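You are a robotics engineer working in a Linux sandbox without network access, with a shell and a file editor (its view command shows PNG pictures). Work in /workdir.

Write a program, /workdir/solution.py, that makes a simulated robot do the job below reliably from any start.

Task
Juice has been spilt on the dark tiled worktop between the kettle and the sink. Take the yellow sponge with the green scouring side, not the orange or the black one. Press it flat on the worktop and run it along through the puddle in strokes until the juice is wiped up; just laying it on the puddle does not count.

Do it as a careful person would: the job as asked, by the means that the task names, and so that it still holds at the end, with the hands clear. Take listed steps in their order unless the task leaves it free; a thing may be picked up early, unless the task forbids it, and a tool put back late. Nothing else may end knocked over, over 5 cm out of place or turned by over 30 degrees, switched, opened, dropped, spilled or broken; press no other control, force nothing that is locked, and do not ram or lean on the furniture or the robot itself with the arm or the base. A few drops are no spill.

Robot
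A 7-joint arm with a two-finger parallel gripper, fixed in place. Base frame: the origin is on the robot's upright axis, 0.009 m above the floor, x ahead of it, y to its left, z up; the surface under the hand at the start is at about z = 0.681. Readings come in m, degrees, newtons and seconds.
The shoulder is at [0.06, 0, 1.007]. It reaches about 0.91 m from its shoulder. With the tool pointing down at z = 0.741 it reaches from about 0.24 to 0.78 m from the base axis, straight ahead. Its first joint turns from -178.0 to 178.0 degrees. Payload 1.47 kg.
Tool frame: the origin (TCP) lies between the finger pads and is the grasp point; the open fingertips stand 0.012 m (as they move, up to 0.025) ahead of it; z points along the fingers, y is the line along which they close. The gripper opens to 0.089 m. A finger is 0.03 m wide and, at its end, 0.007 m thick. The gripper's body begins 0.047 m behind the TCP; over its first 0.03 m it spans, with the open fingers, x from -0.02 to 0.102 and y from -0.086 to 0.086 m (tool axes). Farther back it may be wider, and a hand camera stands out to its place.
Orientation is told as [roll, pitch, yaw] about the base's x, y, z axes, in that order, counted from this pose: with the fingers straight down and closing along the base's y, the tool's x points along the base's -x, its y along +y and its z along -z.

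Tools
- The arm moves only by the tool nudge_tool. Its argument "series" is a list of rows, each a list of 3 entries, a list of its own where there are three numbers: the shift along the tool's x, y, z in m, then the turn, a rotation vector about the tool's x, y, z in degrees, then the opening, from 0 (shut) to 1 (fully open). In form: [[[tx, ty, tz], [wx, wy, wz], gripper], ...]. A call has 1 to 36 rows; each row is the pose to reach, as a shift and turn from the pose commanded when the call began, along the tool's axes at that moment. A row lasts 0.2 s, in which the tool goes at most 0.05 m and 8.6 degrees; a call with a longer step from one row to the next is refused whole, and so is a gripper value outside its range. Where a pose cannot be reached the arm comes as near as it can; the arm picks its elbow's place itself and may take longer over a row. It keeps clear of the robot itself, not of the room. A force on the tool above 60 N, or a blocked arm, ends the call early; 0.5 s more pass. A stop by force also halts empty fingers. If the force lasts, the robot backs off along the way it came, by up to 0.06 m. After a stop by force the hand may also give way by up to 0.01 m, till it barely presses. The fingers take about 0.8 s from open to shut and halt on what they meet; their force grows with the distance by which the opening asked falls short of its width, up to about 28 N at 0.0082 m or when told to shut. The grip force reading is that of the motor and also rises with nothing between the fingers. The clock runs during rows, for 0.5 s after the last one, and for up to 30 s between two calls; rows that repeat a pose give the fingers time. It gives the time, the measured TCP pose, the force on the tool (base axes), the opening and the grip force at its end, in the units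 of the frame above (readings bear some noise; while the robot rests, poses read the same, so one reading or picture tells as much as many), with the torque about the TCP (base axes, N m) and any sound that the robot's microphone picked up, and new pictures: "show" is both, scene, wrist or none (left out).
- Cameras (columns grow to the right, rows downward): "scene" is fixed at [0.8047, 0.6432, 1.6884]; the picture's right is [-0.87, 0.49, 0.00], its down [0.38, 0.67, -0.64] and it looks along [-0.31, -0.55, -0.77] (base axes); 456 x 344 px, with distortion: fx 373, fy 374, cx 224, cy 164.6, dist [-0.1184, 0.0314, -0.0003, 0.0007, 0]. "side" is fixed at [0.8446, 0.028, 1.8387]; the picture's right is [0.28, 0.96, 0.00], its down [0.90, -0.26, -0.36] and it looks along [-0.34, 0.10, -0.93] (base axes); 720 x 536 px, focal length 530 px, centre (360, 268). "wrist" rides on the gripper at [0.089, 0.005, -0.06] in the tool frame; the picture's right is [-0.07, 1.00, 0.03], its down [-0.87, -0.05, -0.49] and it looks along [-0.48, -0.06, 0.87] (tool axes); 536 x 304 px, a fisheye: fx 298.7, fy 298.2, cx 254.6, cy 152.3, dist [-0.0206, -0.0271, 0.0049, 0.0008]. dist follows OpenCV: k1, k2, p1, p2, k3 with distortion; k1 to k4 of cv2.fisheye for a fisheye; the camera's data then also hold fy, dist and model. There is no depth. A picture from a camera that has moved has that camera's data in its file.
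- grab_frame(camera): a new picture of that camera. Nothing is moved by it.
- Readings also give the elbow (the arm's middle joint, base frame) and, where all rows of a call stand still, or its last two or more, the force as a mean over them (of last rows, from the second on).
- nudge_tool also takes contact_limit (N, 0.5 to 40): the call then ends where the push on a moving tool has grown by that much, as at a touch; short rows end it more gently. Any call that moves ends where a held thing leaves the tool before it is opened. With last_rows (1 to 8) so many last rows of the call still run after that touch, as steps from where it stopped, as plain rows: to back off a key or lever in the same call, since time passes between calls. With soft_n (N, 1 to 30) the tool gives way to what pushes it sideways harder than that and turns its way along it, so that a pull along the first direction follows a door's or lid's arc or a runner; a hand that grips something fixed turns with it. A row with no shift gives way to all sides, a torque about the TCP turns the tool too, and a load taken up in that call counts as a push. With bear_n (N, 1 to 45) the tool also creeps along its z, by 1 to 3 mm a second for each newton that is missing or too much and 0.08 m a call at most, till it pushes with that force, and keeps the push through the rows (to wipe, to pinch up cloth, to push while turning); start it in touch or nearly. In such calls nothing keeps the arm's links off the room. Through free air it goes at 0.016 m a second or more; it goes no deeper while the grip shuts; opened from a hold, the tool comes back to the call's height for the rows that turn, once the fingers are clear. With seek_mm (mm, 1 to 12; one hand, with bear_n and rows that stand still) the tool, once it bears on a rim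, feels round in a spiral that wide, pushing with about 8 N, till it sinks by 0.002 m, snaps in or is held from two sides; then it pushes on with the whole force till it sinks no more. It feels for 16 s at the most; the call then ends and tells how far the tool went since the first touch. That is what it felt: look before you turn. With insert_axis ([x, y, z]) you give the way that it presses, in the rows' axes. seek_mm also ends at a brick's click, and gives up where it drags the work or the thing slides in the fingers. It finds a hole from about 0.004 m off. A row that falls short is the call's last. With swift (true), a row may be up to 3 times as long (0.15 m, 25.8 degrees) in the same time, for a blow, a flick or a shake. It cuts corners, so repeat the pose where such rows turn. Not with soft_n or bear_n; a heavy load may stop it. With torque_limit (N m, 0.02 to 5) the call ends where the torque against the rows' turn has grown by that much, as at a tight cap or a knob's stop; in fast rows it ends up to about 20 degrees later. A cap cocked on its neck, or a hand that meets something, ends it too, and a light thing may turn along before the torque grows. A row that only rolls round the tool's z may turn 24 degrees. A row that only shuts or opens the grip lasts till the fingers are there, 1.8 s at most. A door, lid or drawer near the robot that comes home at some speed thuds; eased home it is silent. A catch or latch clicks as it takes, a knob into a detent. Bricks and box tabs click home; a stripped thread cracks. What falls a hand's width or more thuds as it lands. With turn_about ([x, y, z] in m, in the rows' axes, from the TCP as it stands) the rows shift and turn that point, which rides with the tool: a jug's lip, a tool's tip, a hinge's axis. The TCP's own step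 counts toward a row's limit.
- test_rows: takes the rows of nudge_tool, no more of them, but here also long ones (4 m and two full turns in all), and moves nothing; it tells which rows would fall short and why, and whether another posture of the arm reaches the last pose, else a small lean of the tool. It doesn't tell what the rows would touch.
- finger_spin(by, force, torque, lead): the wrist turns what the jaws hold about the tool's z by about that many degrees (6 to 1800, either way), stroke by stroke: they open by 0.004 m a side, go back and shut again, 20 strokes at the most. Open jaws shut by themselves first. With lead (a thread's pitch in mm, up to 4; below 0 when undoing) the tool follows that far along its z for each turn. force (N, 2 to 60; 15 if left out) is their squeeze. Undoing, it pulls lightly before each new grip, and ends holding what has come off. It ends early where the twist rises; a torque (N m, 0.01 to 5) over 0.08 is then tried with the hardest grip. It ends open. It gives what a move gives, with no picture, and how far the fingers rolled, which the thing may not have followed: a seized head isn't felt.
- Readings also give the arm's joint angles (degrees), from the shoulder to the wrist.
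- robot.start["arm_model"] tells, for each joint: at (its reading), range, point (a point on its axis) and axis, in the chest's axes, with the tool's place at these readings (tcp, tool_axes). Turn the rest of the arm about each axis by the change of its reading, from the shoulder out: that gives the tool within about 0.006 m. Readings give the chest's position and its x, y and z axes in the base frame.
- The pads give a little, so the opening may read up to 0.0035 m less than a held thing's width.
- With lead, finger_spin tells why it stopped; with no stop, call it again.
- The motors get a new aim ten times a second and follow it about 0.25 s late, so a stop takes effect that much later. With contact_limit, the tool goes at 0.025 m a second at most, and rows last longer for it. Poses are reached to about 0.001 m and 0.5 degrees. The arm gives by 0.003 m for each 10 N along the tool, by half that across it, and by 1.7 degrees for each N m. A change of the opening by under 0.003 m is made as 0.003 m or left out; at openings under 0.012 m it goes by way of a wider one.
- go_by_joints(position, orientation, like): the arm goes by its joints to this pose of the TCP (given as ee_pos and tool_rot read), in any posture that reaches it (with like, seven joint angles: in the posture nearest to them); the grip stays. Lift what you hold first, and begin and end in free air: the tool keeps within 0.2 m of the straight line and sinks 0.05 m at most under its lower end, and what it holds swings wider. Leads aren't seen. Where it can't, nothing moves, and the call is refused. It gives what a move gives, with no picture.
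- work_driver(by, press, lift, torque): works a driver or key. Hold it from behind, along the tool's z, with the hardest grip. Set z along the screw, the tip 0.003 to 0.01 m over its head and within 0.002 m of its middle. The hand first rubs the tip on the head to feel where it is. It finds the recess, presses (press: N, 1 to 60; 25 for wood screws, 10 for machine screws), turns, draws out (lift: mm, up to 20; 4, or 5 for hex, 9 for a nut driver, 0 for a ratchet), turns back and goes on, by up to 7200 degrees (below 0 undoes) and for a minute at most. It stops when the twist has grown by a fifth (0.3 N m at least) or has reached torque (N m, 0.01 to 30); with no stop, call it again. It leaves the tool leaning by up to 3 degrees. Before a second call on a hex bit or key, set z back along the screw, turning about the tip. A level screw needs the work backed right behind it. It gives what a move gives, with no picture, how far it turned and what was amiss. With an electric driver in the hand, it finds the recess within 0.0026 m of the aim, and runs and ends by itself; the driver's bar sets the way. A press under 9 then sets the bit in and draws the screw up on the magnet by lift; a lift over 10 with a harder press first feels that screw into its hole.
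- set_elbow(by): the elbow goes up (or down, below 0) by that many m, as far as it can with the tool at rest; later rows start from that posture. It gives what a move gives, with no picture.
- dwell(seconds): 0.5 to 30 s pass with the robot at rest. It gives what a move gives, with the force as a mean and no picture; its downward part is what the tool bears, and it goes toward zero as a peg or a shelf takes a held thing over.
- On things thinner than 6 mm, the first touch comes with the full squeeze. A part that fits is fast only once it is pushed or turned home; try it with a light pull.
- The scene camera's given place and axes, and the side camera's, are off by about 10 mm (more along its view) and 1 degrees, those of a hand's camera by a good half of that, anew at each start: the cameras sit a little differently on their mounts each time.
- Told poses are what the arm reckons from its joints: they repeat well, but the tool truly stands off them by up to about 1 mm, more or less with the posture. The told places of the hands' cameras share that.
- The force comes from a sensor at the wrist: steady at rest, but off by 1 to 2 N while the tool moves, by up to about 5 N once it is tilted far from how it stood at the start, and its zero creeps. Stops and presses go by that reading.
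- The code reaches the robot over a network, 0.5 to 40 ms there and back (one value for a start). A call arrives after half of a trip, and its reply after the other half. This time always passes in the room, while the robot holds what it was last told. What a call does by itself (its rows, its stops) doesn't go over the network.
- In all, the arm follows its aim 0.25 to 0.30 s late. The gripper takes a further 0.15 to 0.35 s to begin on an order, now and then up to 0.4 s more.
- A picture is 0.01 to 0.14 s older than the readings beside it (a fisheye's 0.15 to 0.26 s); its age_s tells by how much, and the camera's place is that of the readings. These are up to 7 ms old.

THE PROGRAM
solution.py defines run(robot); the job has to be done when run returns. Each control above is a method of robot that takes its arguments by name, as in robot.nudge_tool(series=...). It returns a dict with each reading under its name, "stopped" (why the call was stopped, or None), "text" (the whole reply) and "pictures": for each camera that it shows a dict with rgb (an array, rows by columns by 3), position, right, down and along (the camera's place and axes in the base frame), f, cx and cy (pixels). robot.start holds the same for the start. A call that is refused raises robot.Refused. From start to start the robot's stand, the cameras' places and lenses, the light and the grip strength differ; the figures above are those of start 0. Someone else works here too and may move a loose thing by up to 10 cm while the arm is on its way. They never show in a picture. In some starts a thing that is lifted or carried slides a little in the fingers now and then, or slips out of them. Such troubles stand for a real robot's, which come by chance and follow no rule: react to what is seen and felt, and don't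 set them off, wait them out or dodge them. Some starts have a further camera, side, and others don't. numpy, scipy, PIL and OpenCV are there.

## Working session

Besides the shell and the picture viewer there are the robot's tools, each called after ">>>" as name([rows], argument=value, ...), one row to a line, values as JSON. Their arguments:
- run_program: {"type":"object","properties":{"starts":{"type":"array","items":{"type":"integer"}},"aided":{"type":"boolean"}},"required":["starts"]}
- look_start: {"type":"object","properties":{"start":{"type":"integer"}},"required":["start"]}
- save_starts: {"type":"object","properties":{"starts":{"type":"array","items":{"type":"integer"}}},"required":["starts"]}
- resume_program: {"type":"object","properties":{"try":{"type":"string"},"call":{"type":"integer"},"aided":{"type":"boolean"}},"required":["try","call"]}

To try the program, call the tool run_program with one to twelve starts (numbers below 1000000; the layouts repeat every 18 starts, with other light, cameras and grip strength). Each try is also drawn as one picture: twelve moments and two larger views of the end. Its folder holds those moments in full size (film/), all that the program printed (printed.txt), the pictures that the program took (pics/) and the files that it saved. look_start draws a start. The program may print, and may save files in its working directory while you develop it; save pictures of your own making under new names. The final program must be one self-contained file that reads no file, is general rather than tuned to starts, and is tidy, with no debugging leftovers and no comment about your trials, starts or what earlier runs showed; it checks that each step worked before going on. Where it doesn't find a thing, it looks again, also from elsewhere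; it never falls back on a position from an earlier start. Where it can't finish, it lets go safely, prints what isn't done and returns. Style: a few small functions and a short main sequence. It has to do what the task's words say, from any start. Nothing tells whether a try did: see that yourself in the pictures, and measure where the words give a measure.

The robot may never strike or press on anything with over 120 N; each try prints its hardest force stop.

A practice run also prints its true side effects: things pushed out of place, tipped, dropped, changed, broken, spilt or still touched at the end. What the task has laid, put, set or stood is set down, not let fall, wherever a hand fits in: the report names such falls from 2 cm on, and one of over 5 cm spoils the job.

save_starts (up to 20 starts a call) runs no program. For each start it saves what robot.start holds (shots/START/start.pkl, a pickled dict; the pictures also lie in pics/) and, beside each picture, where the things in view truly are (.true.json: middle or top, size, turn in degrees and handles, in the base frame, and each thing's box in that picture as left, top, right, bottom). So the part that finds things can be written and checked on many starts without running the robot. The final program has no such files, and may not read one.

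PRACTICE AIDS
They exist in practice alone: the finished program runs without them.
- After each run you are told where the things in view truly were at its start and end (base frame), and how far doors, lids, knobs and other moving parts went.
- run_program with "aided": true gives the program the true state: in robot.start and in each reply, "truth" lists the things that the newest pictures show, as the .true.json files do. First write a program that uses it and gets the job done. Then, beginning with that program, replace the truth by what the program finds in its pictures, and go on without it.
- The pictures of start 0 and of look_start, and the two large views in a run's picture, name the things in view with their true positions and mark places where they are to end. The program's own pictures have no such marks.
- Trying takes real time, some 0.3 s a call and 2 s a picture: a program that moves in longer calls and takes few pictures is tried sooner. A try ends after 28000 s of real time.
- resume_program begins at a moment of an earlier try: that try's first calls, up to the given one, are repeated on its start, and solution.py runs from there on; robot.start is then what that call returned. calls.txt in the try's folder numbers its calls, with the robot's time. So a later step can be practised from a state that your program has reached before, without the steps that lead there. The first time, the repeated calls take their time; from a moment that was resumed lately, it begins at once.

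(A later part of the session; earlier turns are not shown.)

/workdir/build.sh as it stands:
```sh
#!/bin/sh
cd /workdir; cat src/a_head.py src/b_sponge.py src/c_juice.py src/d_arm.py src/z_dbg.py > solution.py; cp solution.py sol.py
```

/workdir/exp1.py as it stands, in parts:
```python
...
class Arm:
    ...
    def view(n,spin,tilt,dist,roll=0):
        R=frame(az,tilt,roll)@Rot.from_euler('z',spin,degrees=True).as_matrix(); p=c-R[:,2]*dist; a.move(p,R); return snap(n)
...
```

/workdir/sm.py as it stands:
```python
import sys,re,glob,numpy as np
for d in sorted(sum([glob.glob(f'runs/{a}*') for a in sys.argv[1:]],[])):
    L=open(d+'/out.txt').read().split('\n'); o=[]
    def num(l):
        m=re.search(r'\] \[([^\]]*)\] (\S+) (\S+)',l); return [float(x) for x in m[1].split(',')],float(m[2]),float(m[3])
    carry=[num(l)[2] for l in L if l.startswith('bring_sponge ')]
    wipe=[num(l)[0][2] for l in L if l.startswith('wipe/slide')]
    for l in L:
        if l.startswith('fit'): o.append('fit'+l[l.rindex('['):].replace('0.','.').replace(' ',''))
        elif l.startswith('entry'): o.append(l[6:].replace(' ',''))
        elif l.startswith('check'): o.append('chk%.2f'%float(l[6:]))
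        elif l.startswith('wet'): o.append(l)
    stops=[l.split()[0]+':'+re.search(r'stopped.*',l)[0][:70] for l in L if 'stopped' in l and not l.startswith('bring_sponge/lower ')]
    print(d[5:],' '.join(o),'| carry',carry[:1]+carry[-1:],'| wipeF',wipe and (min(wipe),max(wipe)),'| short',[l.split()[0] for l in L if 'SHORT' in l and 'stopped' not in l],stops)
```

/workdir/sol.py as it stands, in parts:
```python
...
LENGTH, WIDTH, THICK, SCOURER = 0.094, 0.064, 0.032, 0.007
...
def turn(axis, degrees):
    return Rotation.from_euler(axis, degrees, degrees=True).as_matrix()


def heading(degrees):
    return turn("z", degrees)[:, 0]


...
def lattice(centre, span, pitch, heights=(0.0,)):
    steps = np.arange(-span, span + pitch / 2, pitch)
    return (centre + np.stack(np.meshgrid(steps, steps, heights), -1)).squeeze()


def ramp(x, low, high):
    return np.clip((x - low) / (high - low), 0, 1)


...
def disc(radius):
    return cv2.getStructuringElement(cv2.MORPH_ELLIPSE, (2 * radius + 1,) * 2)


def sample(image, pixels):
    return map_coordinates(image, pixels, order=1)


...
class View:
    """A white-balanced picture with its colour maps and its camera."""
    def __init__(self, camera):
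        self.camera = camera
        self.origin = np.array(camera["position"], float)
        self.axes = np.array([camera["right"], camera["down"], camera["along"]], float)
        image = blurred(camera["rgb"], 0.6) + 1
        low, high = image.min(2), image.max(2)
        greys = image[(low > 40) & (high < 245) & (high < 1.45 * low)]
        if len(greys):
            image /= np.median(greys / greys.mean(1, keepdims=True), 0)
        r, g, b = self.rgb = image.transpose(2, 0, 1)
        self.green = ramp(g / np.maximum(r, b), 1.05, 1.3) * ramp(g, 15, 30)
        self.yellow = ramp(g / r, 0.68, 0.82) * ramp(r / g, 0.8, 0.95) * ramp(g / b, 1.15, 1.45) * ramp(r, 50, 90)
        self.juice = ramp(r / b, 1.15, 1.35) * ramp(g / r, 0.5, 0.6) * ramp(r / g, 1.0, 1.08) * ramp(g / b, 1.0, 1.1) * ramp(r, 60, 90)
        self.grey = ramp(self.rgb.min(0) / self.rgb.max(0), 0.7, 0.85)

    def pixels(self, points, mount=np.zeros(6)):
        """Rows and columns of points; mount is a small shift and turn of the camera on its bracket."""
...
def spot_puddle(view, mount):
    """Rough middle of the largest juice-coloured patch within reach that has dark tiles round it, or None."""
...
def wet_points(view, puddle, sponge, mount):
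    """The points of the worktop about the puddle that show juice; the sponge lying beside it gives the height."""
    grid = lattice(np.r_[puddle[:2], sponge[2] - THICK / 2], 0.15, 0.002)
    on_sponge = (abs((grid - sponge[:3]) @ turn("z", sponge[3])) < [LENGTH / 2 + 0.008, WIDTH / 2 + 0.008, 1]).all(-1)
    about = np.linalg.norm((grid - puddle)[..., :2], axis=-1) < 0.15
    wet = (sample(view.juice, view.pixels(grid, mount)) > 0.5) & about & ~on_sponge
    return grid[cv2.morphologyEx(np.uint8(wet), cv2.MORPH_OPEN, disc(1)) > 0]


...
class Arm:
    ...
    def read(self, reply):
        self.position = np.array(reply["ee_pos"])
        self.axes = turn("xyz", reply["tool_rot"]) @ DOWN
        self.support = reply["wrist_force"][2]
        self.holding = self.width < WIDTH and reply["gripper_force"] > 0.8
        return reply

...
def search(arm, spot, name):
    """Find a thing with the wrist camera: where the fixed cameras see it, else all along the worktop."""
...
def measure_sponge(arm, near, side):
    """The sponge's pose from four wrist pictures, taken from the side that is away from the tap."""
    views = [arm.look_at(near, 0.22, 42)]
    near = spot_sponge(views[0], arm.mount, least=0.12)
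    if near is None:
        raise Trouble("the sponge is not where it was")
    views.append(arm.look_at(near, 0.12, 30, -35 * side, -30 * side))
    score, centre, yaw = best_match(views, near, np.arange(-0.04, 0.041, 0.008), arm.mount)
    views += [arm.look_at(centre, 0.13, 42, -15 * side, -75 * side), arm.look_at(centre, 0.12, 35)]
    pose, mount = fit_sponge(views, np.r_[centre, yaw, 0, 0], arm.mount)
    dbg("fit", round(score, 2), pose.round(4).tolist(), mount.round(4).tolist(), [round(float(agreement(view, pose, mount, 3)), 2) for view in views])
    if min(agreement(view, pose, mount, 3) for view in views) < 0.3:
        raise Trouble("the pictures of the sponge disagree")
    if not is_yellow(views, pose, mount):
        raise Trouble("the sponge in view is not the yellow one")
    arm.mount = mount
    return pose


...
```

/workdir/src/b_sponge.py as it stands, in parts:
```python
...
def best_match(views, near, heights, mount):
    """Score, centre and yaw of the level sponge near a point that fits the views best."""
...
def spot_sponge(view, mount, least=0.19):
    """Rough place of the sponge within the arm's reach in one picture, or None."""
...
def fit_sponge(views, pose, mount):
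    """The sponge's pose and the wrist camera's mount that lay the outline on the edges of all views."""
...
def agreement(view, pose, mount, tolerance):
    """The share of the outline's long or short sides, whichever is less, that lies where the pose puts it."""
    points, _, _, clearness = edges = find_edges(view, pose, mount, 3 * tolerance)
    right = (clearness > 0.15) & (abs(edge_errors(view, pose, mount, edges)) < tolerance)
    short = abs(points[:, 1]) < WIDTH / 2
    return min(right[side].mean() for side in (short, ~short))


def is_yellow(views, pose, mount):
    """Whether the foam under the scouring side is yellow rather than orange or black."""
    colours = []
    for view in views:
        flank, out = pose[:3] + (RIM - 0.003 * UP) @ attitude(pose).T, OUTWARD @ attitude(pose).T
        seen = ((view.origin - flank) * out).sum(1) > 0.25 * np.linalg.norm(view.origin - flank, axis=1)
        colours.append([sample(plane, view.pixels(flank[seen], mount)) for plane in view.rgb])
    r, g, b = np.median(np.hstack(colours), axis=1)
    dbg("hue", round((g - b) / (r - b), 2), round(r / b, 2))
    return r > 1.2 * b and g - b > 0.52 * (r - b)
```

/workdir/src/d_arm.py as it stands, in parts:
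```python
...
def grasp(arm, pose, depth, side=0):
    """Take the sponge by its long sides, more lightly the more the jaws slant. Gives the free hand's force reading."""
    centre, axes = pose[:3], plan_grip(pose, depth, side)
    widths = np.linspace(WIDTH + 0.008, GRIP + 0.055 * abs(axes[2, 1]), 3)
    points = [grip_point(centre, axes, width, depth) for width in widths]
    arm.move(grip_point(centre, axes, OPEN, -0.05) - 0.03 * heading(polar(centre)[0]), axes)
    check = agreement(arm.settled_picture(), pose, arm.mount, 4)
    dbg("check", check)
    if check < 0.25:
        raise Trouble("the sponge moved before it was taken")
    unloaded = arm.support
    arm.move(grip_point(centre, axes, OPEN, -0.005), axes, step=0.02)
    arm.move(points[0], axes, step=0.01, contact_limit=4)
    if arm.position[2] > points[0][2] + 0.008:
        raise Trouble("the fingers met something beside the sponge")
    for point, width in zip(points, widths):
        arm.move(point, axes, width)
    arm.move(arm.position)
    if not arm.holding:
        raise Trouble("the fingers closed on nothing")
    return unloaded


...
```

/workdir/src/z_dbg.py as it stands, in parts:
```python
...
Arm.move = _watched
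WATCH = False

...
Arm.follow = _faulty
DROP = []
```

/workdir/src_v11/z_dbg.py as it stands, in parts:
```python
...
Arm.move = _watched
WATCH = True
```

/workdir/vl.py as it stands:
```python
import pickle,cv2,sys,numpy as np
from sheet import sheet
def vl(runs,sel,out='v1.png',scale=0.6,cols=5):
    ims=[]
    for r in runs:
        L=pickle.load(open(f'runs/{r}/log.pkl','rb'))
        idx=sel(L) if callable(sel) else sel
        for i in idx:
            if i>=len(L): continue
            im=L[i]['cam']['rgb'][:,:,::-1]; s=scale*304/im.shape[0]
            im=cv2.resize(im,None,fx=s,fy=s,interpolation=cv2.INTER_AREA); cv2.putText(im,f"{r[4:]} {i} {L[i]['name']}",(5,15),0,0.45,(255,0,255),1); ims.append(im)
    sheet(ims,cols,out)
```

>>> run_program(starts=[108,109,110,111,112,113,114,115,116,117,118,119])

```text
start 108: the program ran to its end; ended at 151 s after 110 calls; force stops 0; side effects: none; picture: runs/014_start108/film.png
truly, at the start (base frame, m): sponge middle [0.834, 0.006, 0.928]
truly, at the end (base frame, m): sponge middle [0.675, 0.386, 0.897]
truly, parts that move: tap spout turns from 0 (shut) to 60 (open) degrees: -14 at the start, -14 to -14 on the way, -14 at the end; hot tap lever turns from 0 (shut) to 90 (open) degrees: 0 at the start, 0 to 0 on the way, 0 at the end; cold tap lever turns from 0 (shut) to 90 (open) degrees: 0 at the start, 0 to 0 on the way, 0 at the end; soap dispenser pump slides from 0 (shut) to 13 (open) mm: -0 at the start, -0 to -0 on the way, -0 at the end
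The juice is wiped up.

start 109: the program ran to its end; ended at 144 s after 112 calls; force stops 0; side effects: none; picture: runs/014_start109/film.png
truly, at the start (base frame, m): sponge middle [0.557, -0.653, 0.929]; tap spout middle [0.348, -0.709, 1.138], turned to -14.0 degrees (shut 0.0, open 60.0); hot tap lever middle [0.445, -0.719, 0.961], turned to 0.0 degrees (shut 0.0, open 90.0)
truly, at the end (base frame, m): sponge middle [0.678, -0.308, 0.897]
truly, parts that move: tap spout turns from 0 (shut) to 60 (open) degrees: -14 at the start, -14 to -14 on the way, -14 at the end; hot tap lever turns from 0 (shut) to 90 (open) degrees: 0 at the start, 0 to 0 on the way, 0 at the end; cold tap lever turns from 0 (shut) to 90 (open) degrees: 0 at the start, 0 to 0 on the way, 0 at the end; soap dispenser pump slides from 0 (shut) to 13 (open) mm: -0 at the start, -0 to -0 on the way, -0 at the end
The juice is wiped up.

start 110: the program ran to its end; ended at 146 s after 109 calls; force stops 0; side effects: none; picture: runs/014_start110/film.png
truly, at the start (base frame, m): sponge middle [0.475, -0.694, 0.928]; tap spout middle [0.276, -0.713, 1.137], turned to -14.0 degrees (shut 0.0, open 60.0)
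truly, at the end (base frame, m): sponge middle [0.64, -0.331, 0.896]
truly, parts that move: tap spout turns from 0 (shut) to 60 (open) degrees: -14 at the start, -14 to -14 on the way, -14 at the end; hot tap lever turns from 0 (shut) to 90 (open) degrees: 0 at the start, 0 to 0 on the way, 0 at the end; cold tap lever turns from 0 (shut) to 90 (open) degrees: 0 at the start, 0 to 0 on the way, 0 at the end; soap dispenser pump slides from 0 (shut) to 13 (open) mm: -0 at the start, -0 to -0 on the way, -0 at the end
The juice is wiped up.

start 111: the program ran to its end; ended at 145 s after 110 calls; force stops 0; side effects: none; picture: runs/014_start111/film.png
truly, at the start (base frame, m): sponge middle [0.491, -0.704, 0.943]
truly, at the end (base frame, m): sponge middle [0.657, -0.385, 0.911]
truly, parts that move: tap spout turns from 0 (shut) to 60 (open) degrees: -14 at the start, -14 to -14 on the way, -14 at the end; hot tap lever turns from 0 (shut) to 90 (open) degrees: 0 at the start, 0 to 0 on the way, 0 at the end; cold tap lever turns from 0 (shut) to 90 (open) degrees: 0 at the start, 0 to 0 on the way, 0 at the end; soap dispenser pump slides from 0 (shut) to 13 (open) mm: -0 at the start, -0 to -0 on the way, -0 at the end; china cupboard right drawer slides from 0 (shut) to 390 (open) mm: 74.9 at the start, 74.9 to 74.9 on the way, 74.9 at the end
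The juice is wiped up.

start 112: the program ran to its end; ended at 184 s after 149 calls; force stops 0; side effects: none; picture: runs/014_start112/film.png
truly, at the start (base frame, m): sponge middle [0.473, -0.725, 0.929]; tap spout middle [0.277, -0.747, 1.139], turned to -14.0 degrees (shut 0.0, open 60.0)
truly, at the end (base frame, m): sponge middle [0.634, -0.373, 0.898]
truly, parts that move: tap spout turns from 0 (shut) to 60 (open) degrees: -14 at the start, -14 to -14 on the way, -14 at the end; hot tap lever turns from 0 (shut) to 90 (open) degrees: 0 at the start, 0 to 0 on the way, 0 at the end; cold tap lever turns from 0 (shut) to 90 (open) degrees: 0 at the start, 0 to 0 on the way, 0 at the end; soap dispenser pump slides from 0 (shut) to 13 (open) mm: -0 at the start, -0 to -0 on the way, -0 at the end; china cupboard right drawer slides from 0 (shut) to 390 (open) mm: 0 at the start, 0 to 0 on the way, 0 at the end
The juice is wiped up.

start 113: the program ran to its end; ended at 147 s after 110 calls; force stops 0; side effects: none; picture: runs/014_start113/film.png
truly, at the start (base frame, m): sponge middle [0.552, -0.638, 0.935]; china cupboard right drawer middle [0.688, -0.006, 0.76], slid to 0.0 (shut 0.0, open 0.39)
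truly, at the end (base frame, m): sponge middle [0.686, -0.294, 0.904]
truly, parts that move: china cupboard right drawer slides from 0 (shut) to 390 (open) mm: 0 at the start, 0 to 0 on the way, 0 at the end; tap spout turns from 0 (shut) to 60 (open) degrees: -14 at the start, -14 to -14 on the way, -14 at the end; hot tap lever turns from 0 (shut) to 90 (open) degrees: 0 at the start, 0 to 0 on the way, 0 at the end; cold tap lever turns from 0 (shut) to 90 (open) degrees: 0 at the start, 0 to 0 on the way, 0 at the end; soap dispenser pump slides from 0 (shut) to 13 (open) mm: -0 at the start, -0 to -0 on the way, -0 at the end
The juice is wiped up.

start 114: the program ran to its end; ended at 150 s after 112 calls; force stops 0; side effects: none; picture: runs/014_start114/film.png
truly, at the start (base frame, m): sponge middle [0.632, -0.577, 0.931]
truly, at the end (base frame, m): sponge middle [0.764, -0.205, 0.9]
truly, parts that move: tap spout turns from 0 (shut) to 60 (open) degrees: -14 at the start, -14 to -14 on the way, -14 at the end; hot tap lever turns from 0 (shut) to 90 (open) degrees: 0 at the start, 0 to 0 on the way, 0 at the end; cold tap lever turns from 0 (shut) to 90 (open) degrees: 0 at the start, 0 to 0 on the way, 0 at the end; china cupboard right drawer slides from 0 (shut) to 390 (open) mm: 46.1 at the start, 46.1 to 46.1 on the way, 46.1 at the end
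The juice is wiped up.

start 115: the program ran to its end; ended at 152 s after 111 calls; force stops 0; side effects: none; picture: runs/014_start115/film.png
truly, at the start (base frame, m): sponge middle [0.842, -0.208, 0.939]; china cupboard right drawer middle [0.538, 0.387, 0.763], slid to 0.0 (shut 0.0, open 0.39)
truly, at the end (base frame, m): sponge middle [0.726, 0.158, 0.907]
truly, parts that move: china cupboard right drawer slides from 0 (shut) to 390 (open) mm: 0 at the start, 0 to 0 on the way, 0 at the end; tap spout turns from 0 (shut) to 60 (open) degrees: -14 at the start, -14 to -14 on the way, -14 at the end; hot tap lever turns from 0 (shut) to 90 (open) degrees: 0 at the start, 0 to 0 on the way, 0 at the end; cold tap lever turns from 0 (shut) to 90 (open) degrees: 0 at the start, 0 to 0 on the way, 0 at the end
The juice is wiped up.

start 116: the program ran to its end; ended at 196 s after 153 calls; force stops 0; side effects: none; picture: runs/014_start116/film.png
truly, at the start (base frame, m): sponge middle [0.518, -0.666, 0.93]; tap spout middle [0.309, -0.705, 1.139], turned to -14.0 degrees (shut 0.0, open 60.0); cold tap lever middle [0.273, -0.832, 0.962], turned to 0.0 degrees (shut 0.0, open 90.0); hot tap lever middle [0.404, -0.724, 0.962], turned to 0.0 degrees (shut 0.0, open 90.0); dish brush middle [0.298, -0.834, 1.327], turned 129.0 degrees; washing-up liquid middle [0.21, -0.89, 0.966], turned -140.0 degrees
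truly, at the end (base frame, m): sponge middle [0.687, -0.336, 0.898]
truly, parts that move: tap spout turns from 0 (shut) to 60 (open) degrees: -14 at the start, -14 to -14 on the way, -14 at the end; cold tap lever turns from 0 (shut) to 90 (open) degrees: 0 at the start, 0 to 0 on the way, 0 at the end; hot tap lever turns from 0 (shut) to 90 (open) degrees: 0 at the start, 0 to 0 on the way, 0 at the end; soap dispenser pump slides from 0 (shut) to 13 (open) mm: -0 at the start, -0 to -0 on the way, -0 at the end; china cupboard right drawer slides from 0 (shut) to 390 (open) mm: 0 at the start, 0 to 0 on the way, 0 at the end
The juice is wiped up.

start 117: the program ran to its end; ended at 151 s after 114 calls; force stops 0; side effects: none; picture: runs/014_start117/film.png
truly, at the start (base frame, m): sponge middle [0.536, -0.618, 0.934]; tap spout middle [0.342, -0.676, 1.143], turned to -14.0 degrees (shut 0.0, open 60.0)
truly, at the end (base frame, m): sponge middle [0.705, -0.281, 0.902]
truly, parts that move: tap spout turns from 0 (shut) to 60 (open) degrees: -14 at the start, -14 to -14 on the way, -14 at the end; hot tap lever turns from 0 (shut) to 90 (open) degrees: 0 at the start, 0 to 0 on the way, 0 at the end; cold tap lever turns from 0 (shut) to 90 (open) degrees: 0 at the start, 0 to 0 on the way, 0 at the end
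The juice is wiped up.

start 118: the program ran to its end; ended at 150 s after 113 calls; force stops 0; side effects: none; picture: runs/014_start118/film.png
truly, at the start (base frame, m): sponge middle [0.66, -0.532, 0.931]; tap spout middle [0.456, -0.613, 1.14], turned to -14.0 degrees (shut 0.0, open 60.0); hot tap lever middle [0.554, -0.614, 0.963], turned to 0.0 degrees (shut 0.0, open 90.0); sponge middle [0.642, -0.537, 0.899]
truly, at the end (base frame, m): sponge middle [0.764, -0.168, 0.899]
truly, parts that move: tap spout turns from 0 (shut) to 60 (open) degrees: -14 at the start, -14 to -14 on the way, -14 at the end; hot tap lever turns from 0 (shut) to 90 (open) degrees: 0 at the start, 0 to 0 on the way, 0 at the end; cold tap lever turns from 0 (shut) to 90 (open) degrees: 0 at the start, 0 to 0 on the way, 0 at the end; soap dispenser pump slides from 0 (shut) to 13 (open) mm: -0 at the start, -0 to -0 on the way, -0 at the end; china cupboard right drawer slides from 0 (shut) to 390 (open) mm: 58.9 at the start, 58.9 to 58.9 on the way, 58.9 at the end
The juice is wiped up.

start 119: the program ran to its end; ended at 147 s after 110 calls; force stops 0; side effects: none; picture: runs/014_start119/film.png
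truly, at the start (base frame, m): sponge middle [0.526, -0.653, 0.941]; tap spout middle [0.312, -0.701, 1.151], turned to -14.0 degrees (shut 0.0, open 60.0); hot tap lever middle [0.408, -0.717, 0.973], turned to 0.0 degrees (shut 0.0, open 90.0); sponge middle [0.507, -0.654, 0.909]
truly, at the end (base frame, m): sponge middle [0.673, -0.314, 0.91]
truly, parts that move: tap spout turns from 0 (shut) to 60 (open) degrees: -14 at the start, -14 to -14 on the way, -14 at the end; hot tap lever turns from 0 (shut) to 90 (open) degrees: 0 at the start, 0 to 0 on the way, 0 at the end; cold tap lever turns from 0 (shut) to 90 (open) degrees: 0 at the start, 0 to 0 on the way, 0 at the end
The juice is wiped up.
```

```bash
cd /workdir && python3 sm.py 014; grep -h hue runs/014*/out.txt | sort | head -3; python3 -c "
from vl import vl
vl(['014_start112','014_start116'],[1,13,19,25],cols=2,scale=1.3)
vl(['014_start%d'%s for s in range(108,120)],lambda L:[13,len(L)-1],cols=6,scale=0.55,out='v2.png')
"
```

```text
014_start108 fit[.67,1.0,1.0,.83] (65,20,10,16,0.08) chk0.83 fit[.94,1.0,1.0,.92] wet 3327 (-6,0,0,20,0.0) chk1.00 fit[1.0,1.0,.78,1.0] wet 0 | carry [4.9, 5.1] | wipeF (6.4, 10.7) | short [] []
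014_start109 fit[.78,.67,.72,.78] (4,2,0,30,0.02) chk0.72 fit[1.0,.96,1.0,1.0] wet 3837 (0,0,0,20,0.0) chk1.00 fit[1.0,1.0,.96,1.0] wet 0 | carry [7.6, 8.2] | wipeF (6.6, 9.6) | short [] []
014_start110 fit[.67,1.0,.58,.92] (53,22,8,26,0.12) chk0.89 fit[1.0,.92,1.0,1.0] wet 3903 (-2,0,0,20,0.0) chk1.00 fit[1.0,1.0,.89,1.0] wet 0 | carry [5.3, 4.8] | wipeF (6.1, 9.5) | short [] []
014_start111 fit[1.0,1.0,.89,1.0] (-74,22,10,44,-0.47) chk0.92 fit[.67,1.0,1.0,1.0] wet 3913 (5,0,0,20,0.0) chk1.00 fit[.83,1.0,.96,1.0] wet 0 | carry [3.5, 3.7] | wipeF (6.7, 11.3) | short [] []
014_start112 fit[.72,.83,.94,.5] (-6,2,0,34,-0.04) chk0.75 fit[1.0,1.0,1.0,1.0] wet 3858 (1,0,0,20,0.0) chk1.00 fit[1.0,1.0,1.0,1.0] wet 5 (14,0,0,20,0.0) chk1.00 fit[1.0,1.0,.96,1.0] wet 0 | carry [8.7, 9.0] | wipeF (5.8, 9.0) | short [] []
014_start113 fit[.93,1.0,.85,.89] (66,22,14,24,0.12) chk0.83 fit[1.0,1.0,1.0,1.0] wet 3248 (-3,0,0,20,0.0) chk1.00 fit[1.0,1.0,.94,1.0] wet 0 | carry [3.1, 2.2] | wipeF (6.6, 9.5) | short [] []
014_start114 fit[.83,1.0,.93,1.0] (67,22,14,26,0.16) chk1.00 fit[1.0,1.0,1.0,1.0] wet 3855 (-3,0,0,20,0.0) chk1.00 fit[.89,1.0,1.0,.94] wet 0 | carry [3.1, 3.1] | wipeF (6.2, 12.2) | short [] []
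014_start115 fit[1.0,.96,.78,.78] (-65,20,2,38,-0.42) chk0.72 fit[1.0,1.0,1.0,1.0] wet 3837 (4,0,0,20,0.0) chk1.00 fit[1.0,.96,.78,1.0] wet 0 | carry [7.3, 6.8] | wipeF (5.8, 9.1) | short [] []
014_start116 fit[.83,.83,.83,.83] (-3,0,0,26,-0.02) chk0.78 fit[1.0,1.0,1.0,1.0] wet 3869 (0,0,0,20,0.0) chk1.00 fit[1.0,1.0,.89,1.0] wet 12 (13,0,0,20,0.0) chk1.00 fit[1.0,1.0,.96,1.0] wet 0 | carry [7.6, 8.2] | wipeF (6.0, 9.8) | short [] []
014_start117 fit[.93,1.0,.78,.89] (-53,10,2,26,-0.27) chk0.83 fit[1.0,1.0,.94,1.0] wet 3869 (4,0,0,20,0.0) chk1.00 fit[1.0,1.0,.89,1.0] wet 0 | carry [7.5, 7.1] | wipeF (7.0, 9.6) | short [] []
014_start118 fit[.72,.33,.72,.83] (-9,2,0,26,-0.05) chk0.78 fit[1.0,1.0,1.0,1.0] wet 3671 (0,0,0,20,0.0) chk0.92 fit[1.0,1.0,.89,1.0] wet 0 | carry [8.0, 7.9] | wipeF (5.8, 9.6) | short [] []
014_start119 fit[.72,.83,.78,.75] (1,0,0,26,0.01) chk0.72 fit[1.0,.96,1.0,.92] wet 3815 (0,0,0,20,0.0) chk1.00 fit[1.0,1.0,.96,1.0] wet 0 | carry [8.5, 8.2] | wipeF (6.8, 10.6) | short [] []
hue 0.58 2.58
hue 0.6 2.41
hue 0.64 2.46
```

View /workdir/v1.png

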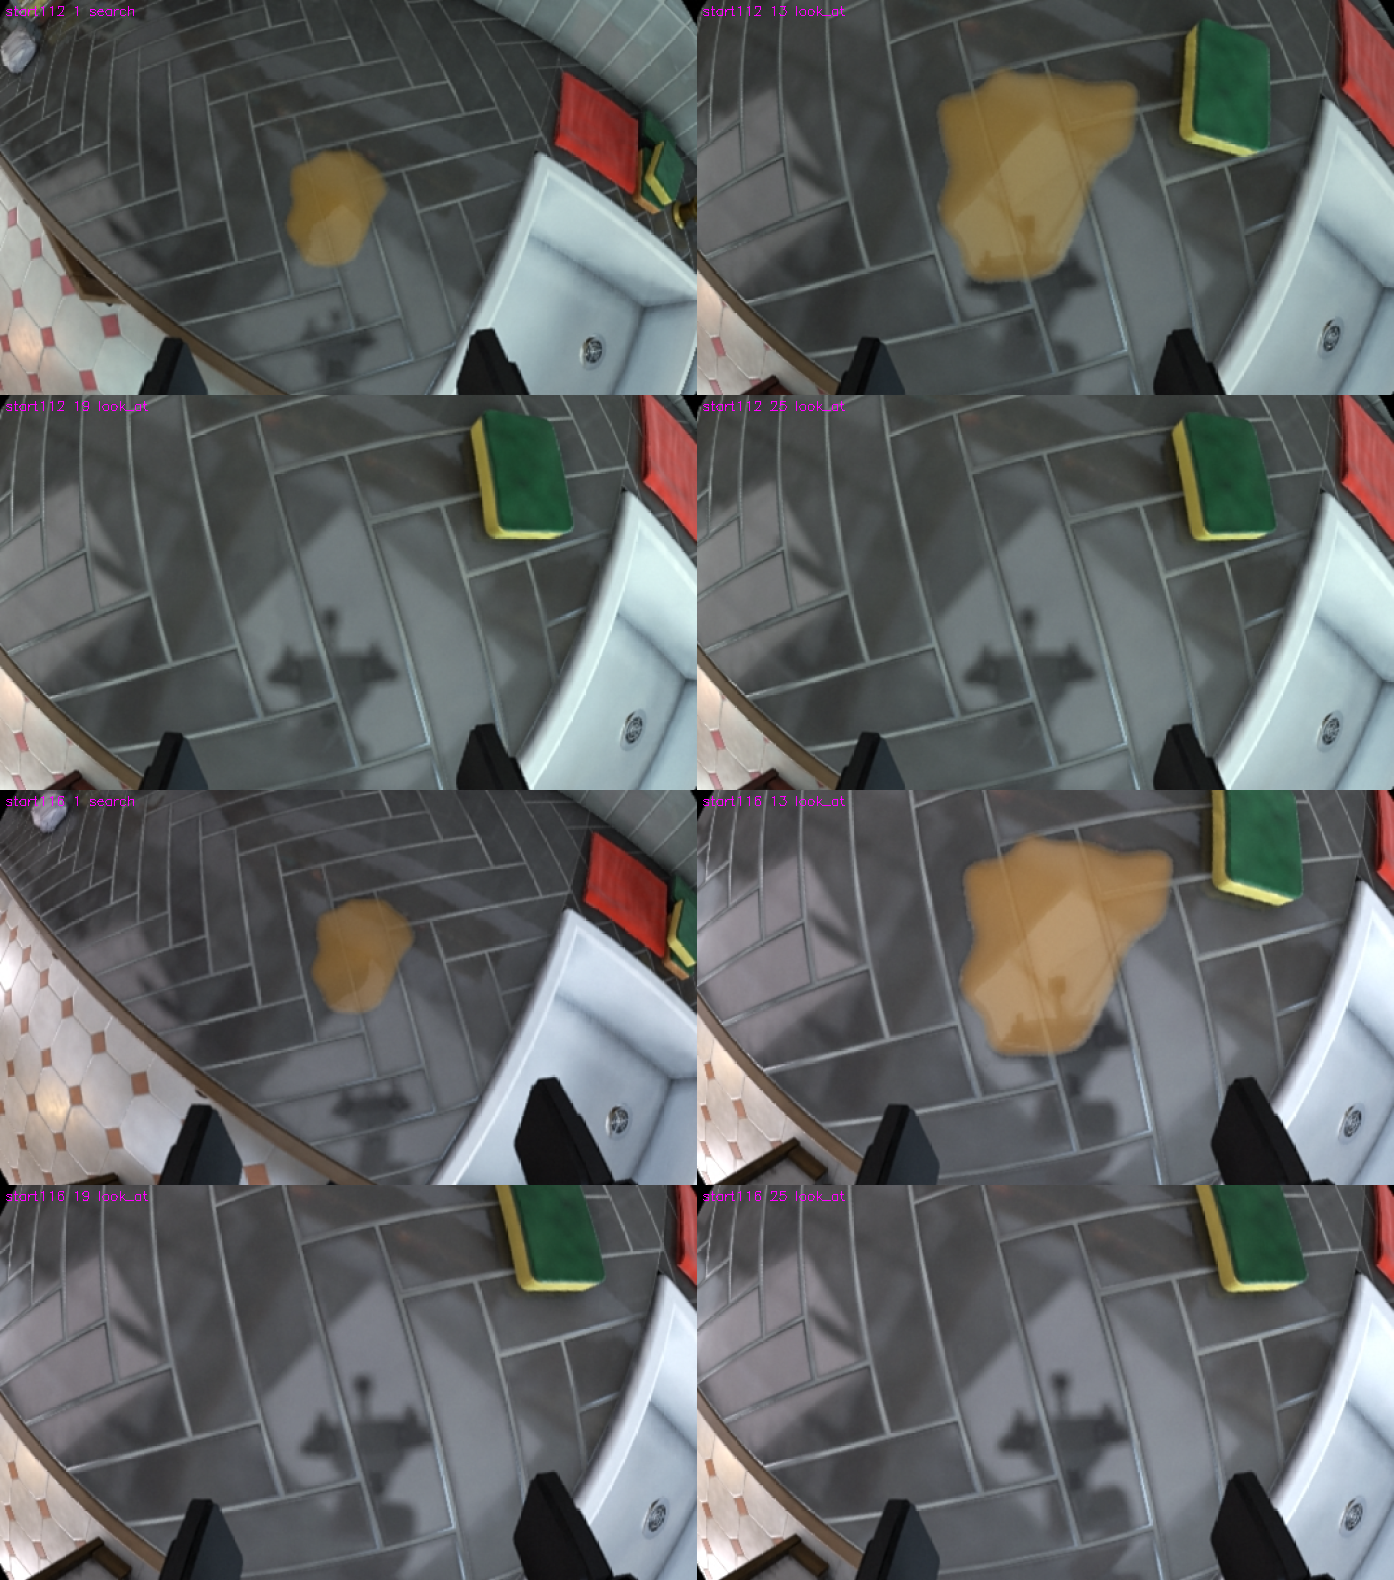

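View /workdir/v2.png

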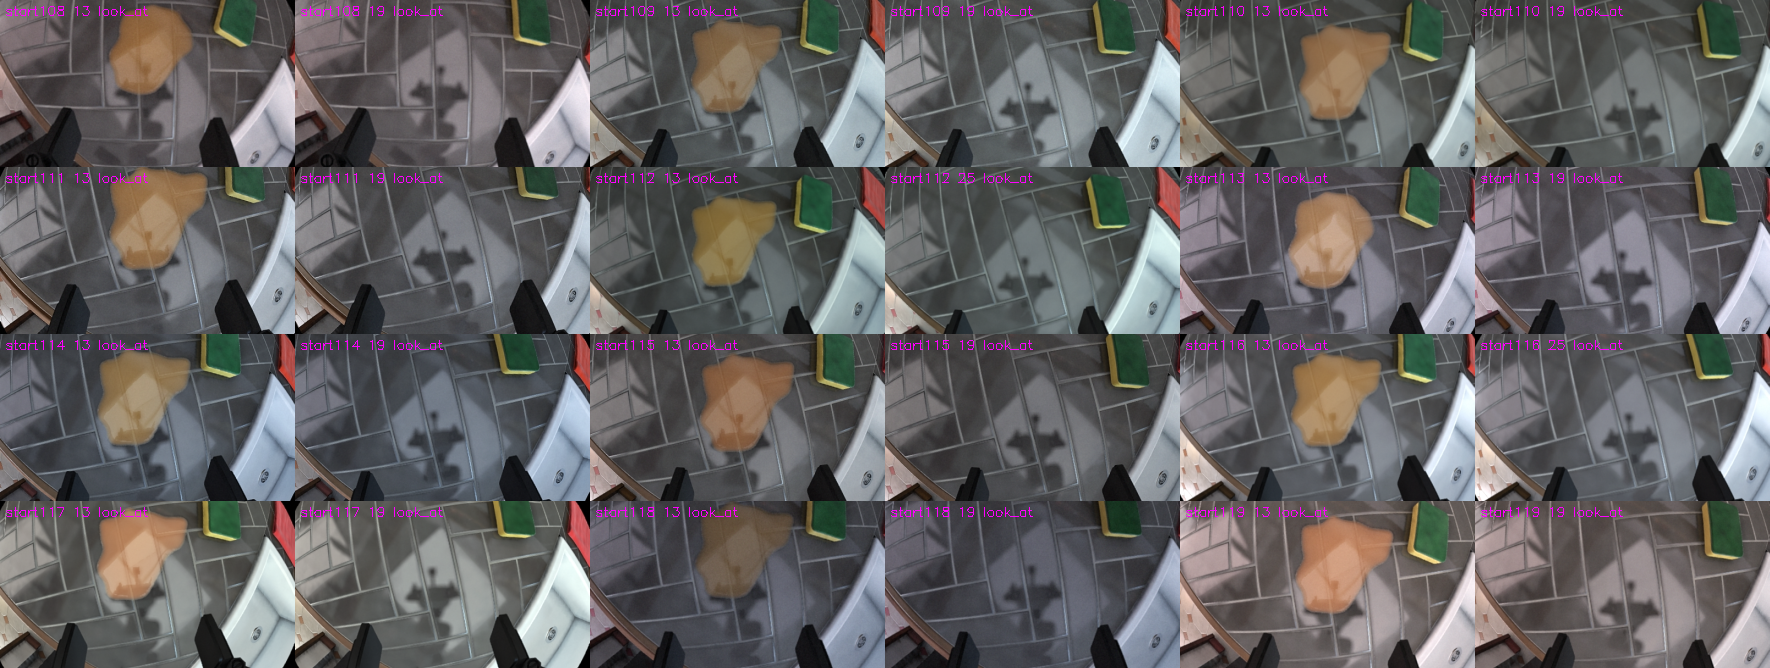

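```bash
cd /workdir && cat > t11.py <<'EOF'
from sol import *
import pickle,glob,re
from sheet import sheet
np.set_printoptions(suppress=True,precision=2,linewidth=200)
ims=[]
for d in sorted(glob.glob('runs/014*')):
    L=pickle.load(open(d+'/log.pkl','rb'))
    fits=[eval(re.search(r'\[.*?\]',l)[0]) for l in open(d+'/out.txt') if l.startswith('fit')]
    v1=View(L[1]['cam']); P=spot_puddle(v1,np.zeros(6)); v=View(L[13]['cam']); w=wet_points(v,P,np.array(fits[1]),L[13]['mount'])
    r,g,b=[sample(c,v.pixels(w,L[13]['mount'])) for c in v.rgb]
    v2=View(L[19]['cam']); sp=np.array(fits[2]); w2=wet_points(v2,P,sp,L[19]['mount'])
    grid = lattice(np.r_[P[:2], sp[2] - THICK / 2], 0.15, 0.002)
    on = (abs((grid - sp[:3]) @ turn("z", sp[3])) < [LENGTH / 2 + 0.008, WIDTH / 2 + 0.008, 1]).all(-1)
    ok=(np.linalg.norm((grid - P)[..., :2], axis=-1) < 0.15)&~on
    R,G,B=[sample(c,v2.pixels(grid,L[19]['mount'])) for c in v2.rgb]; ok&=R>0
    er=lambda x: cv2.erode(np.float32(x*ok),disc(1)).max()
    print(d[5:],'med',np.median(v.rgb).round(),np.median(v1.rgb).round(),'tile',np.median(R[ok]).round(),'juice r',np.percentile(r,[5,50]).round(),'r/b',np.percentile(r/b,[5,50]),'g/b',np.percentile(g/b,[5,50]),'r-b',np.percentile(r-b,[5,50]).round(),'| clean r/b %.2f g/b %.2f r-b %.0f map %.2f'%(er(R/(B+.01)),er(np.minimum(G,R)/(B+.01)),er(R-B),er(sample(v2.juice,v2.pixels(grid,L[19]['mount'])))), v2.pixels(w2,L[19]['mount']).mean(1) if len(w2) else '')
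EOF
python3 t11.py; python3 -c "
from vl import vl
vl(['014_start118'],[1,3,4,5,6,7],cols=3,scale=1)"
```

```text
014_start108 med 83.0 99.0 tile 89.0 juice r [106. 139.] r/b [1.47 1.84] g/b [1.25 1.46] r-b [35. 65.] | clean r/b 1.19 g/b 1.07 r-b 13 map 0.06 
014_start109 med 86.0 86.0 tile 90.0 juice r [103. 132.] r/b [1.41 1.69] g/b [1.2  1.33] r-b [33. 53.] | clean r/b 1.24 g/b 1.11 r-b 19 map 0.38 
014_start110 med 85.0 76.0 tile 84.0 juice r [111. 147.] r/b [1.42 1.71] g/b [1.19 1.31] r-b [34. 63.] | clean r/b 1.25 g/b 1.18 r-b 17 map 0.26 
014_start111 med 87.0 78.0 tile 83.0 juice r [116. 153.] r/b [1.45 1.86] g/b [1.23 1.44] r-b [39. 70.] | clean r/b 1.24 g/b 1.17 r-b 9 map 0.00 
014_start112 med 76.0 74.0 tile 84.0 juice r [103. 137.] r/b [1.51 1.98] g/b [1.3  1.58] r-b [35. 69.] | clean r/b 1.30 g/b 1.14 r-b 21 map 0.64 [ 17.57 209.49]
014_start113 med 86.0 93.0 tile 88.0 juice r [131. 170.] r/b [1.38 1.62] g/b [1.2  1.34] r-b [40. 66.] | clean r/b 1.11 g/b 1.05 r-b 8 map 0.00 
014_start114 med 82.0 97.0 tile 79.0 juice r [115. 153.] r/b [1.45 1.79] g/b [1.25 1.44] r-b [38. 69.] | clean r/b 1.16 g/b 1.09 r-b 11 map 0.02 
014_start115 med 80.0 81.0 tile 74.0 juice r [104. 137.] r/b [1.45 1.76] g/b [1.2  1.33] r-b [34. 60.] | clean r/b 1.24 g/b 1.16 r-b 10 map 0.01 
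014_start116 med 96.0 84.0 tile 88.0 juice r [123. 164.] r/b [1.46 1.88] g/b [1.25 1.48] r-b [41. 78.] | clean r/b 1.30 g/b 1.10 r-b 22 map 0.67 [  2.89 231.  ]
014_start117 med 98.0 110.0 tile 99.0 juice r [137. 182.] r/b [1.39 1.68] g/b [1.16 1.27] r-b [42. 73.] | clean r/b 1.19 g/b 1.12 r-b 13 map 0.04 
014_start118 med 75.0 82.0 tile 75.0 juice r [ 86. 104.] r/b [1.42 1.6 ] g/b [1.23 1.33] r-b [28. 40.] | clean r/b 1.22 g/b 1.17 r-b 11 map 0.04 
014_start119 med 106.0 98.0 tile 94.0 juice r [137. 176.] r/b [1.38 1.62] g/b [1.16 1.26] r-b [41. 66.] | clean r/b 1.17 g/b 1.12 r-b 11 map 0.00 
```

View /workdir/v1.png

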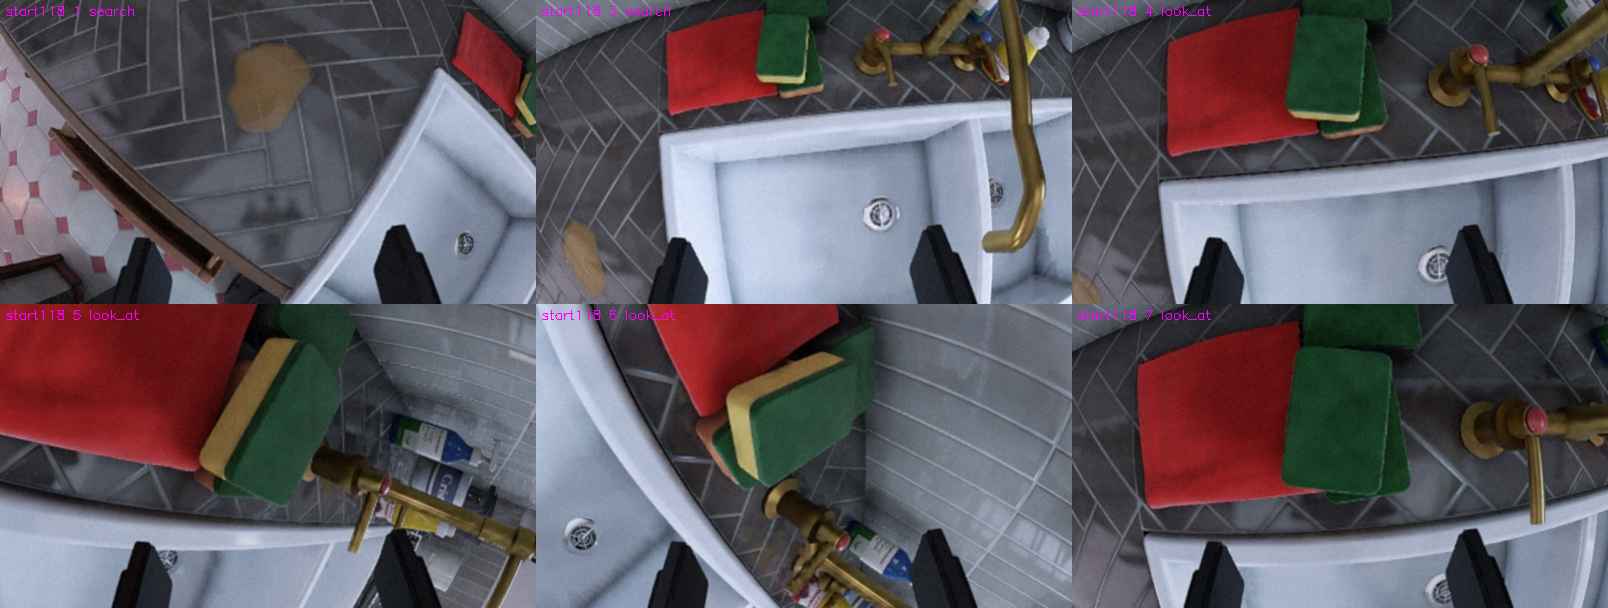

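```bash
cd /workdir && python3 - <<'EOF'
def sub(f,a,b):
    s=open(f).read(); assert s.count(a)==1,(f,a,s.count(a)); open(f,'w').write(s.replace(a,b))
sub('src/a_head.py','''        self.juice = ramp(r / b, 1.15, 1.35) * ramp(g / r, 0.5, 0.6) * ramp(r / g, 1.0, 1.08) * ramp(g / b, 1.0, 1.1) * ramp(r, 60, 90)
''','''        warm = ramp(r / b, 1.15, 1.35) * ramp(r - b, 12, 24)
        self.juice = warm * ramp(g / r, 0.5, 0.6) * ramp(r / g, 1.0, 1.08) * ramp(g / b, 1.04, 1.14)
''')
sub('src/c_juice.py','cv2.MORPH_OPEN, disc(1)) > 0]','cv2.MORPH_OPEN, disc(2)) > 0]')
sub('src/b_sponge.py','0.52 * (r - b)','0.48 * (r - b)')
sub('src/d_arm.py','if min(agreement(view, pose, mount, 3) for view in views) < 0.3:','if np.mean([agreement(view, pose, mount, 3) for view in views]) < 0.45:')
EOF
./build.sh; cat > t12.py <<'EOF'
from sol import *
import sol,pickle,glob,re,sys
hue=[]
sol.dbg=lambda *a: hue.append(a[1])
np.set_printoptions(suppress=True,precision=2,linewidth=200)
rng=np.random.default_rng(int(sys.argv[1]))
for d in sorted(glob.glob('runs/014*'))[int(sys.argv[1])::2]:
    L=pickle.load(open(d+'/log.pkl','rb'))
    fits=[np.array(eval(re.search(r'\[.*?\]',l)[0])) for l in open(d+'/out.txt') if l.startswith('fit')]
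    P0=spot_puddle(View(L[1]['cam']),np.zeros(6))
    for gain in (1,0.7,1.3):
        k=gain*(1+(gain!=1)*rng.uniform(-.07,.07,3))
        def V(i):
            c=dict(L[i]['cam']); c['rgb']=np.clip(c['rgb']*k+(gain!=1)*rng.normal(0,2,c['rgb'].shape),0,255).astype(np.uint8); return View(c)
        z=np.zeros(6); e=lambda p,q:'none' if p is None else '%d'%(1000*np.linalg.norm((p-q[:3])[:2]))
        vs=[V(i) for i in (4,5,6,7)]; n=spot_sponge(vs[0],z,0.12)
        o=[e(spot_puddle(V(0),z),P0),e(spot_puddle(V(1),z),P0),'|',e(spot_sponge(V(3),z),fits[0]),e(n,fits[0])]
        if n is not None:
            sc,c,y=best_match(vs[:2],n,np.arange(-0.04,0.041,0.008),z); p,m=fit_sponge(vs,np.r_[c,y,0,0],z)
            o+=['fit %.1f'%(1000*np.linalg.norm(p[:3]-fits[0][:3])),'ag %.2f'%np.mean([agreement(v,p,m,3) for v in vs]),is_yellow(vs,p,m),hue[-1],'chk %.2f'%agreement(V(8),p,m,4)]
        o+=['wet',len(wet_points(V(13),P0,fits[1],L[13]['mount'])),len(wet_points(V(19),P0,fits[2],L[19]['mount']))]
        print(d[14:],gain,*o,flush=True)
EOF
(OMP_NUM_THREADS=1 python3 t12.py 0 > o0.txt 2>&1 &  OMP_NUM_THREADS=1 python3 t12.py 1 > o1.txt 2>&1; wait); cat o0.txt o1.txt
```

```text
108 1 18 0 | 5 5 fit 0.1 ag 0.88 True 0.77 chk 0.83 wet 3313 0
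108 0.7 18 0 | 5 5 fit 0.1 ag 0.87 True 0.78 chk 0.72 wet 3268 0
108 1.3 18 0 | 5 5 fit 0.1 ag 0.88 True 0.78 chk 0.83 wet 3327 0
110 1 24 0 | 4 4 fit 0.1 ag 0.79 True 0.76 chk 0.89 wet 3867 0
110 0.7 24 0 | 3 1 fit 0.2 ag 0.79 True 0.77 chk 0.89 wet 3829 0
110 1.3 24 0 | 4 4 fit 0.3 ag 0.83 True 0.75 chk 0.89 wet 3880 0
112 1 7 0 | 9 4 fit 0.1 ag 0.75 True 0.69 chk 0.75 wet 3843 0
112 0.7 7 0 | 9 8 fit 0.1 ag 0.67 True 0.68 chk 0.75 wet 3798 0
112 1.3 6 0 | 9 4 fit 0.0 ag 0.81 True 0.68 chk 0.75 wet 3868 0
114 1 20 0 | 7 2 fit 0.1 ag 0.94 True 0.7 chk 1.00 wet 3844 0
114 0.7 20 0 | 7 2 fit 0.0 ag 0.90 True 0.7 chk 1.00 wet 3812 0
114 1.3 20 0 | 7 2 fit 0.1 ag 0.93 True 0.69 chk 1.00 wet 3858 0
116 1 4 0 | 10 6 fit 0.1 ag 0.83 True 0.65 chk 0.78 wet 3865 0
116 0.7 4 1 | 10 6 fit 0.1 ag 0.73 True 0.64 chk 0.83 wet 3820 0
116 1.3 4 0 | 10 6 fit 0.1 ag 0.85 True 0.64 chk 0.83 wet 3879 0
118 1 12 0 | 4 4 fit 0.0 ag 0.65 True 0.58 chk 0.78 wet 3717 0
118 0.7 13 1 | 4 4 fit 0.1 ag 0.69 True 0.56 chk 0.78 wet 3571 0
118 1.3 12 0 | 4 4 fit 0.0 ag 0.79 True 0.57 chk 0.78 wet 3759 0
109 1 9 0 | 15 10 fit 0.1 ag 0.74 True 0.66 chk 0.72 wet 3809 0
109 0.7 8 1 | 15 10 fit 0.1 ag 0.61 True 0.65 chk 0.72 wet 3753 0
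109 1.3 9 0 | 10 10 fit 0.1 ag 0.81 True 0.65 chk 0.72 wet 3820 0
111 1 30 0 | 14 13 fit 0.0 ag 0.97 True 0.68 chk 0.92 wet 3894 0
111 0.7 30 1 | 18 11 fit 0.1 ag 0.95 True 0.68 chk 0.92 wet 3840 0
111 1.3 30 0 | 14 13 fit 0.1 ag 0.99 True 0.68 chk 0.92 wet 3899 0
113 1 8 0 | 9 12 fit 0.0 ag 0.92 True 0.69 chk 0.83 wet 3233 0
113 0.7 9 0 | 9 12 fit 0.1 ag 0.88 True 0.7 chk 0.83 wet 3211 0
113 1.3 8 0 | 12 11 fit 0.0 ag 0.94 True 0.68 chk 0.83 wet 3237 0
115 1 29 0 | 12 21 fit 0.0 ag 0.88 True 0.64 chk 0.72 wet 3815 0
115 0.7 29 0 | 13 21 fit 0.3 ag 0.89 True 0.65 chk 0.72 wet 3757 0
115 1.3 29 0 | 12 21 fit 0.1 ag 0.94 True 0.64 chk 0.61 wet 3833 0
117 1 19 0 | 2 2 fit 0.0 ag 0.90 True 0.68 chk 0.83 wet 3824 0
117 0.7 19 0 | 2 2 fit 0.1 ag 0.88 True 0.67 chk 0.89 wet 3794 0
117 1.3 19 0 | 8 8 fit 0.1 ag 0.88 True 0.7 chk 0.83 wet 3810 0
119 1 13 0 | 7 7 fit 0.1 ag 0.77 True 0.6 chk 0.72 wet 3775 0
119 0.7 14 0 | 7 7 fit 0.2 ag 0.65 True 0.6 chk 0.72 wet 3750 0
119 1.3 13 0 | 7 1 fit 0.1 ag 0.81 True 0.6 chk 0.72 wet 3429 0
```

```bash
cd /workdir && cat > t13.py <<'EOF'
from sol import *
import pickle,glob,re
np.set_printoptions(suppress=True,precision=2,linewidth=200)
R={}
for d in sorted(glob.glob('runs/014*')+glob.glob('runs/011*')+glob.glob('runs/010*')):
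    L=pickle.load(open(d+'/log.pkl','rb'))
    fits=[np.array(eval(re.search(r'\[.*?\]',l)[0])) for l in open(d+'/out.txt') if l.startswith('fit')]
    G=[e for e in L if e['name']=='grasp']
    for k,(e,p) in enumerate(zip(G[:2],fits)):
        v=View(e['cam'])
        for s in (0,.005,.01,.02,.03,.05,.07,.1):
            for a in (range(0,360,20) if s else [0]):
                q=p.copy(); q[:3]+=s*heading(a); R.setdefault((k,s),[]).append(agreement(v,q,e['mount'],4))
for k,x in sorted(R.items()):
    x=np.array(x); print(k,'min %.2f max %.2f'%(x.min(),x.max()),'pass .25: %.3f  .4: %.3f .45: %.3f'%((x>=.25).mean(),(x>=.4).mean(),(x>=.45).mean()))
EOF
python3 t13.py
```

```text
(0, 0) min 0.50 max 1.00 pass .25: 1.000  .4: 1.000 .45: 1.000
(0, 0.005) min 0.00 max 0.92 pass .25: 0.036  .4: 0.014 .45: 0.010
(0, 0.01) min 0.00 max 0.22 pass .25: 0.000  .4: 0.000 .45: 0.000
(0, 0.02) min 0.00 max 0.28 pass .25: 0.002  .4: 0.000 .45: 0.000
(0, 0.03) min 0.00 max 0.11 pass .25: 0.000  .4: 0.000 .45: 0.000
(0, 0.05) min 0.00 max 0.11 pass .25: 0.000  .4: 0.000 .45: 0.000
(0, 0.07) min 0.00 max 0.17 pass .25: 0.000  .4: 0.000 .45: 0.000
(0, 0.1) min 0.00 max 0.28 pass .25: 0.002  .4: 0.000 .45: 0.000
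(1, 0) min 0.58 max 1.00 pass .25: 1.000  .4: 1.000 .45: 1.000
(1, 0.005) min 0.00 max 0.50 pass .25: 0.060  .4: 0.028 .45: 0.012
(1, 0.01) min 0.00 max 0.00 pass .25: 0.000  .4: 0.000 .45: 0.000
(1, 0.02) min 0.00 max 0.00 pass .25: 0.000  .4: 0.000 .45: 0.000
(1, 0.03) min 0.00 max 0.00 pass .25: 0.000  .4: 0.000 .45: 0.000
(1, 0.05) min 0.00 max 0.00 pass .25: 0.000  .4: 0.000 .45: 0.000
(1, 0.07) min 0.00 max 0.00 pass .25: 0.000  .4: 0.000 .45: 0.000
(1, 0.1) min 0.00 max 0.00 pass .25: 0.000  .4: 0.000 .45: 0.000
```

```bash
cd /workdir && python3 - <<'EOF'
def sub(f,a,b):
    s=open(f).read(); assert s.count(a)==1,(f,a,s.count(a)); open(f,'w').write(s.replace(a,b))
sub('src/d_arm.py','check < 0.25','check < 0.3')
sub('src/z_dbg.py','WATCH = False','WATCH = True')
sub('src/z_dbg.py','DROP = []','''DROP = [(0, 1), (1, 0.15), (1, 0.3), (1, 0.45), (1, 1), (2, 0.35)]
BLIND = True
def _blind(f):
    return lambda view, *a, **k: None if BLIND and view.camera.get("model") != "fisheye" else f(view, *a, **k)
spot_sponge, spot_puddle = _blind(spot_sponge), _blind(spot_puddle)''')
EOF
./build.sh; python3 -c "import sol"
```

```text
(no output)
```

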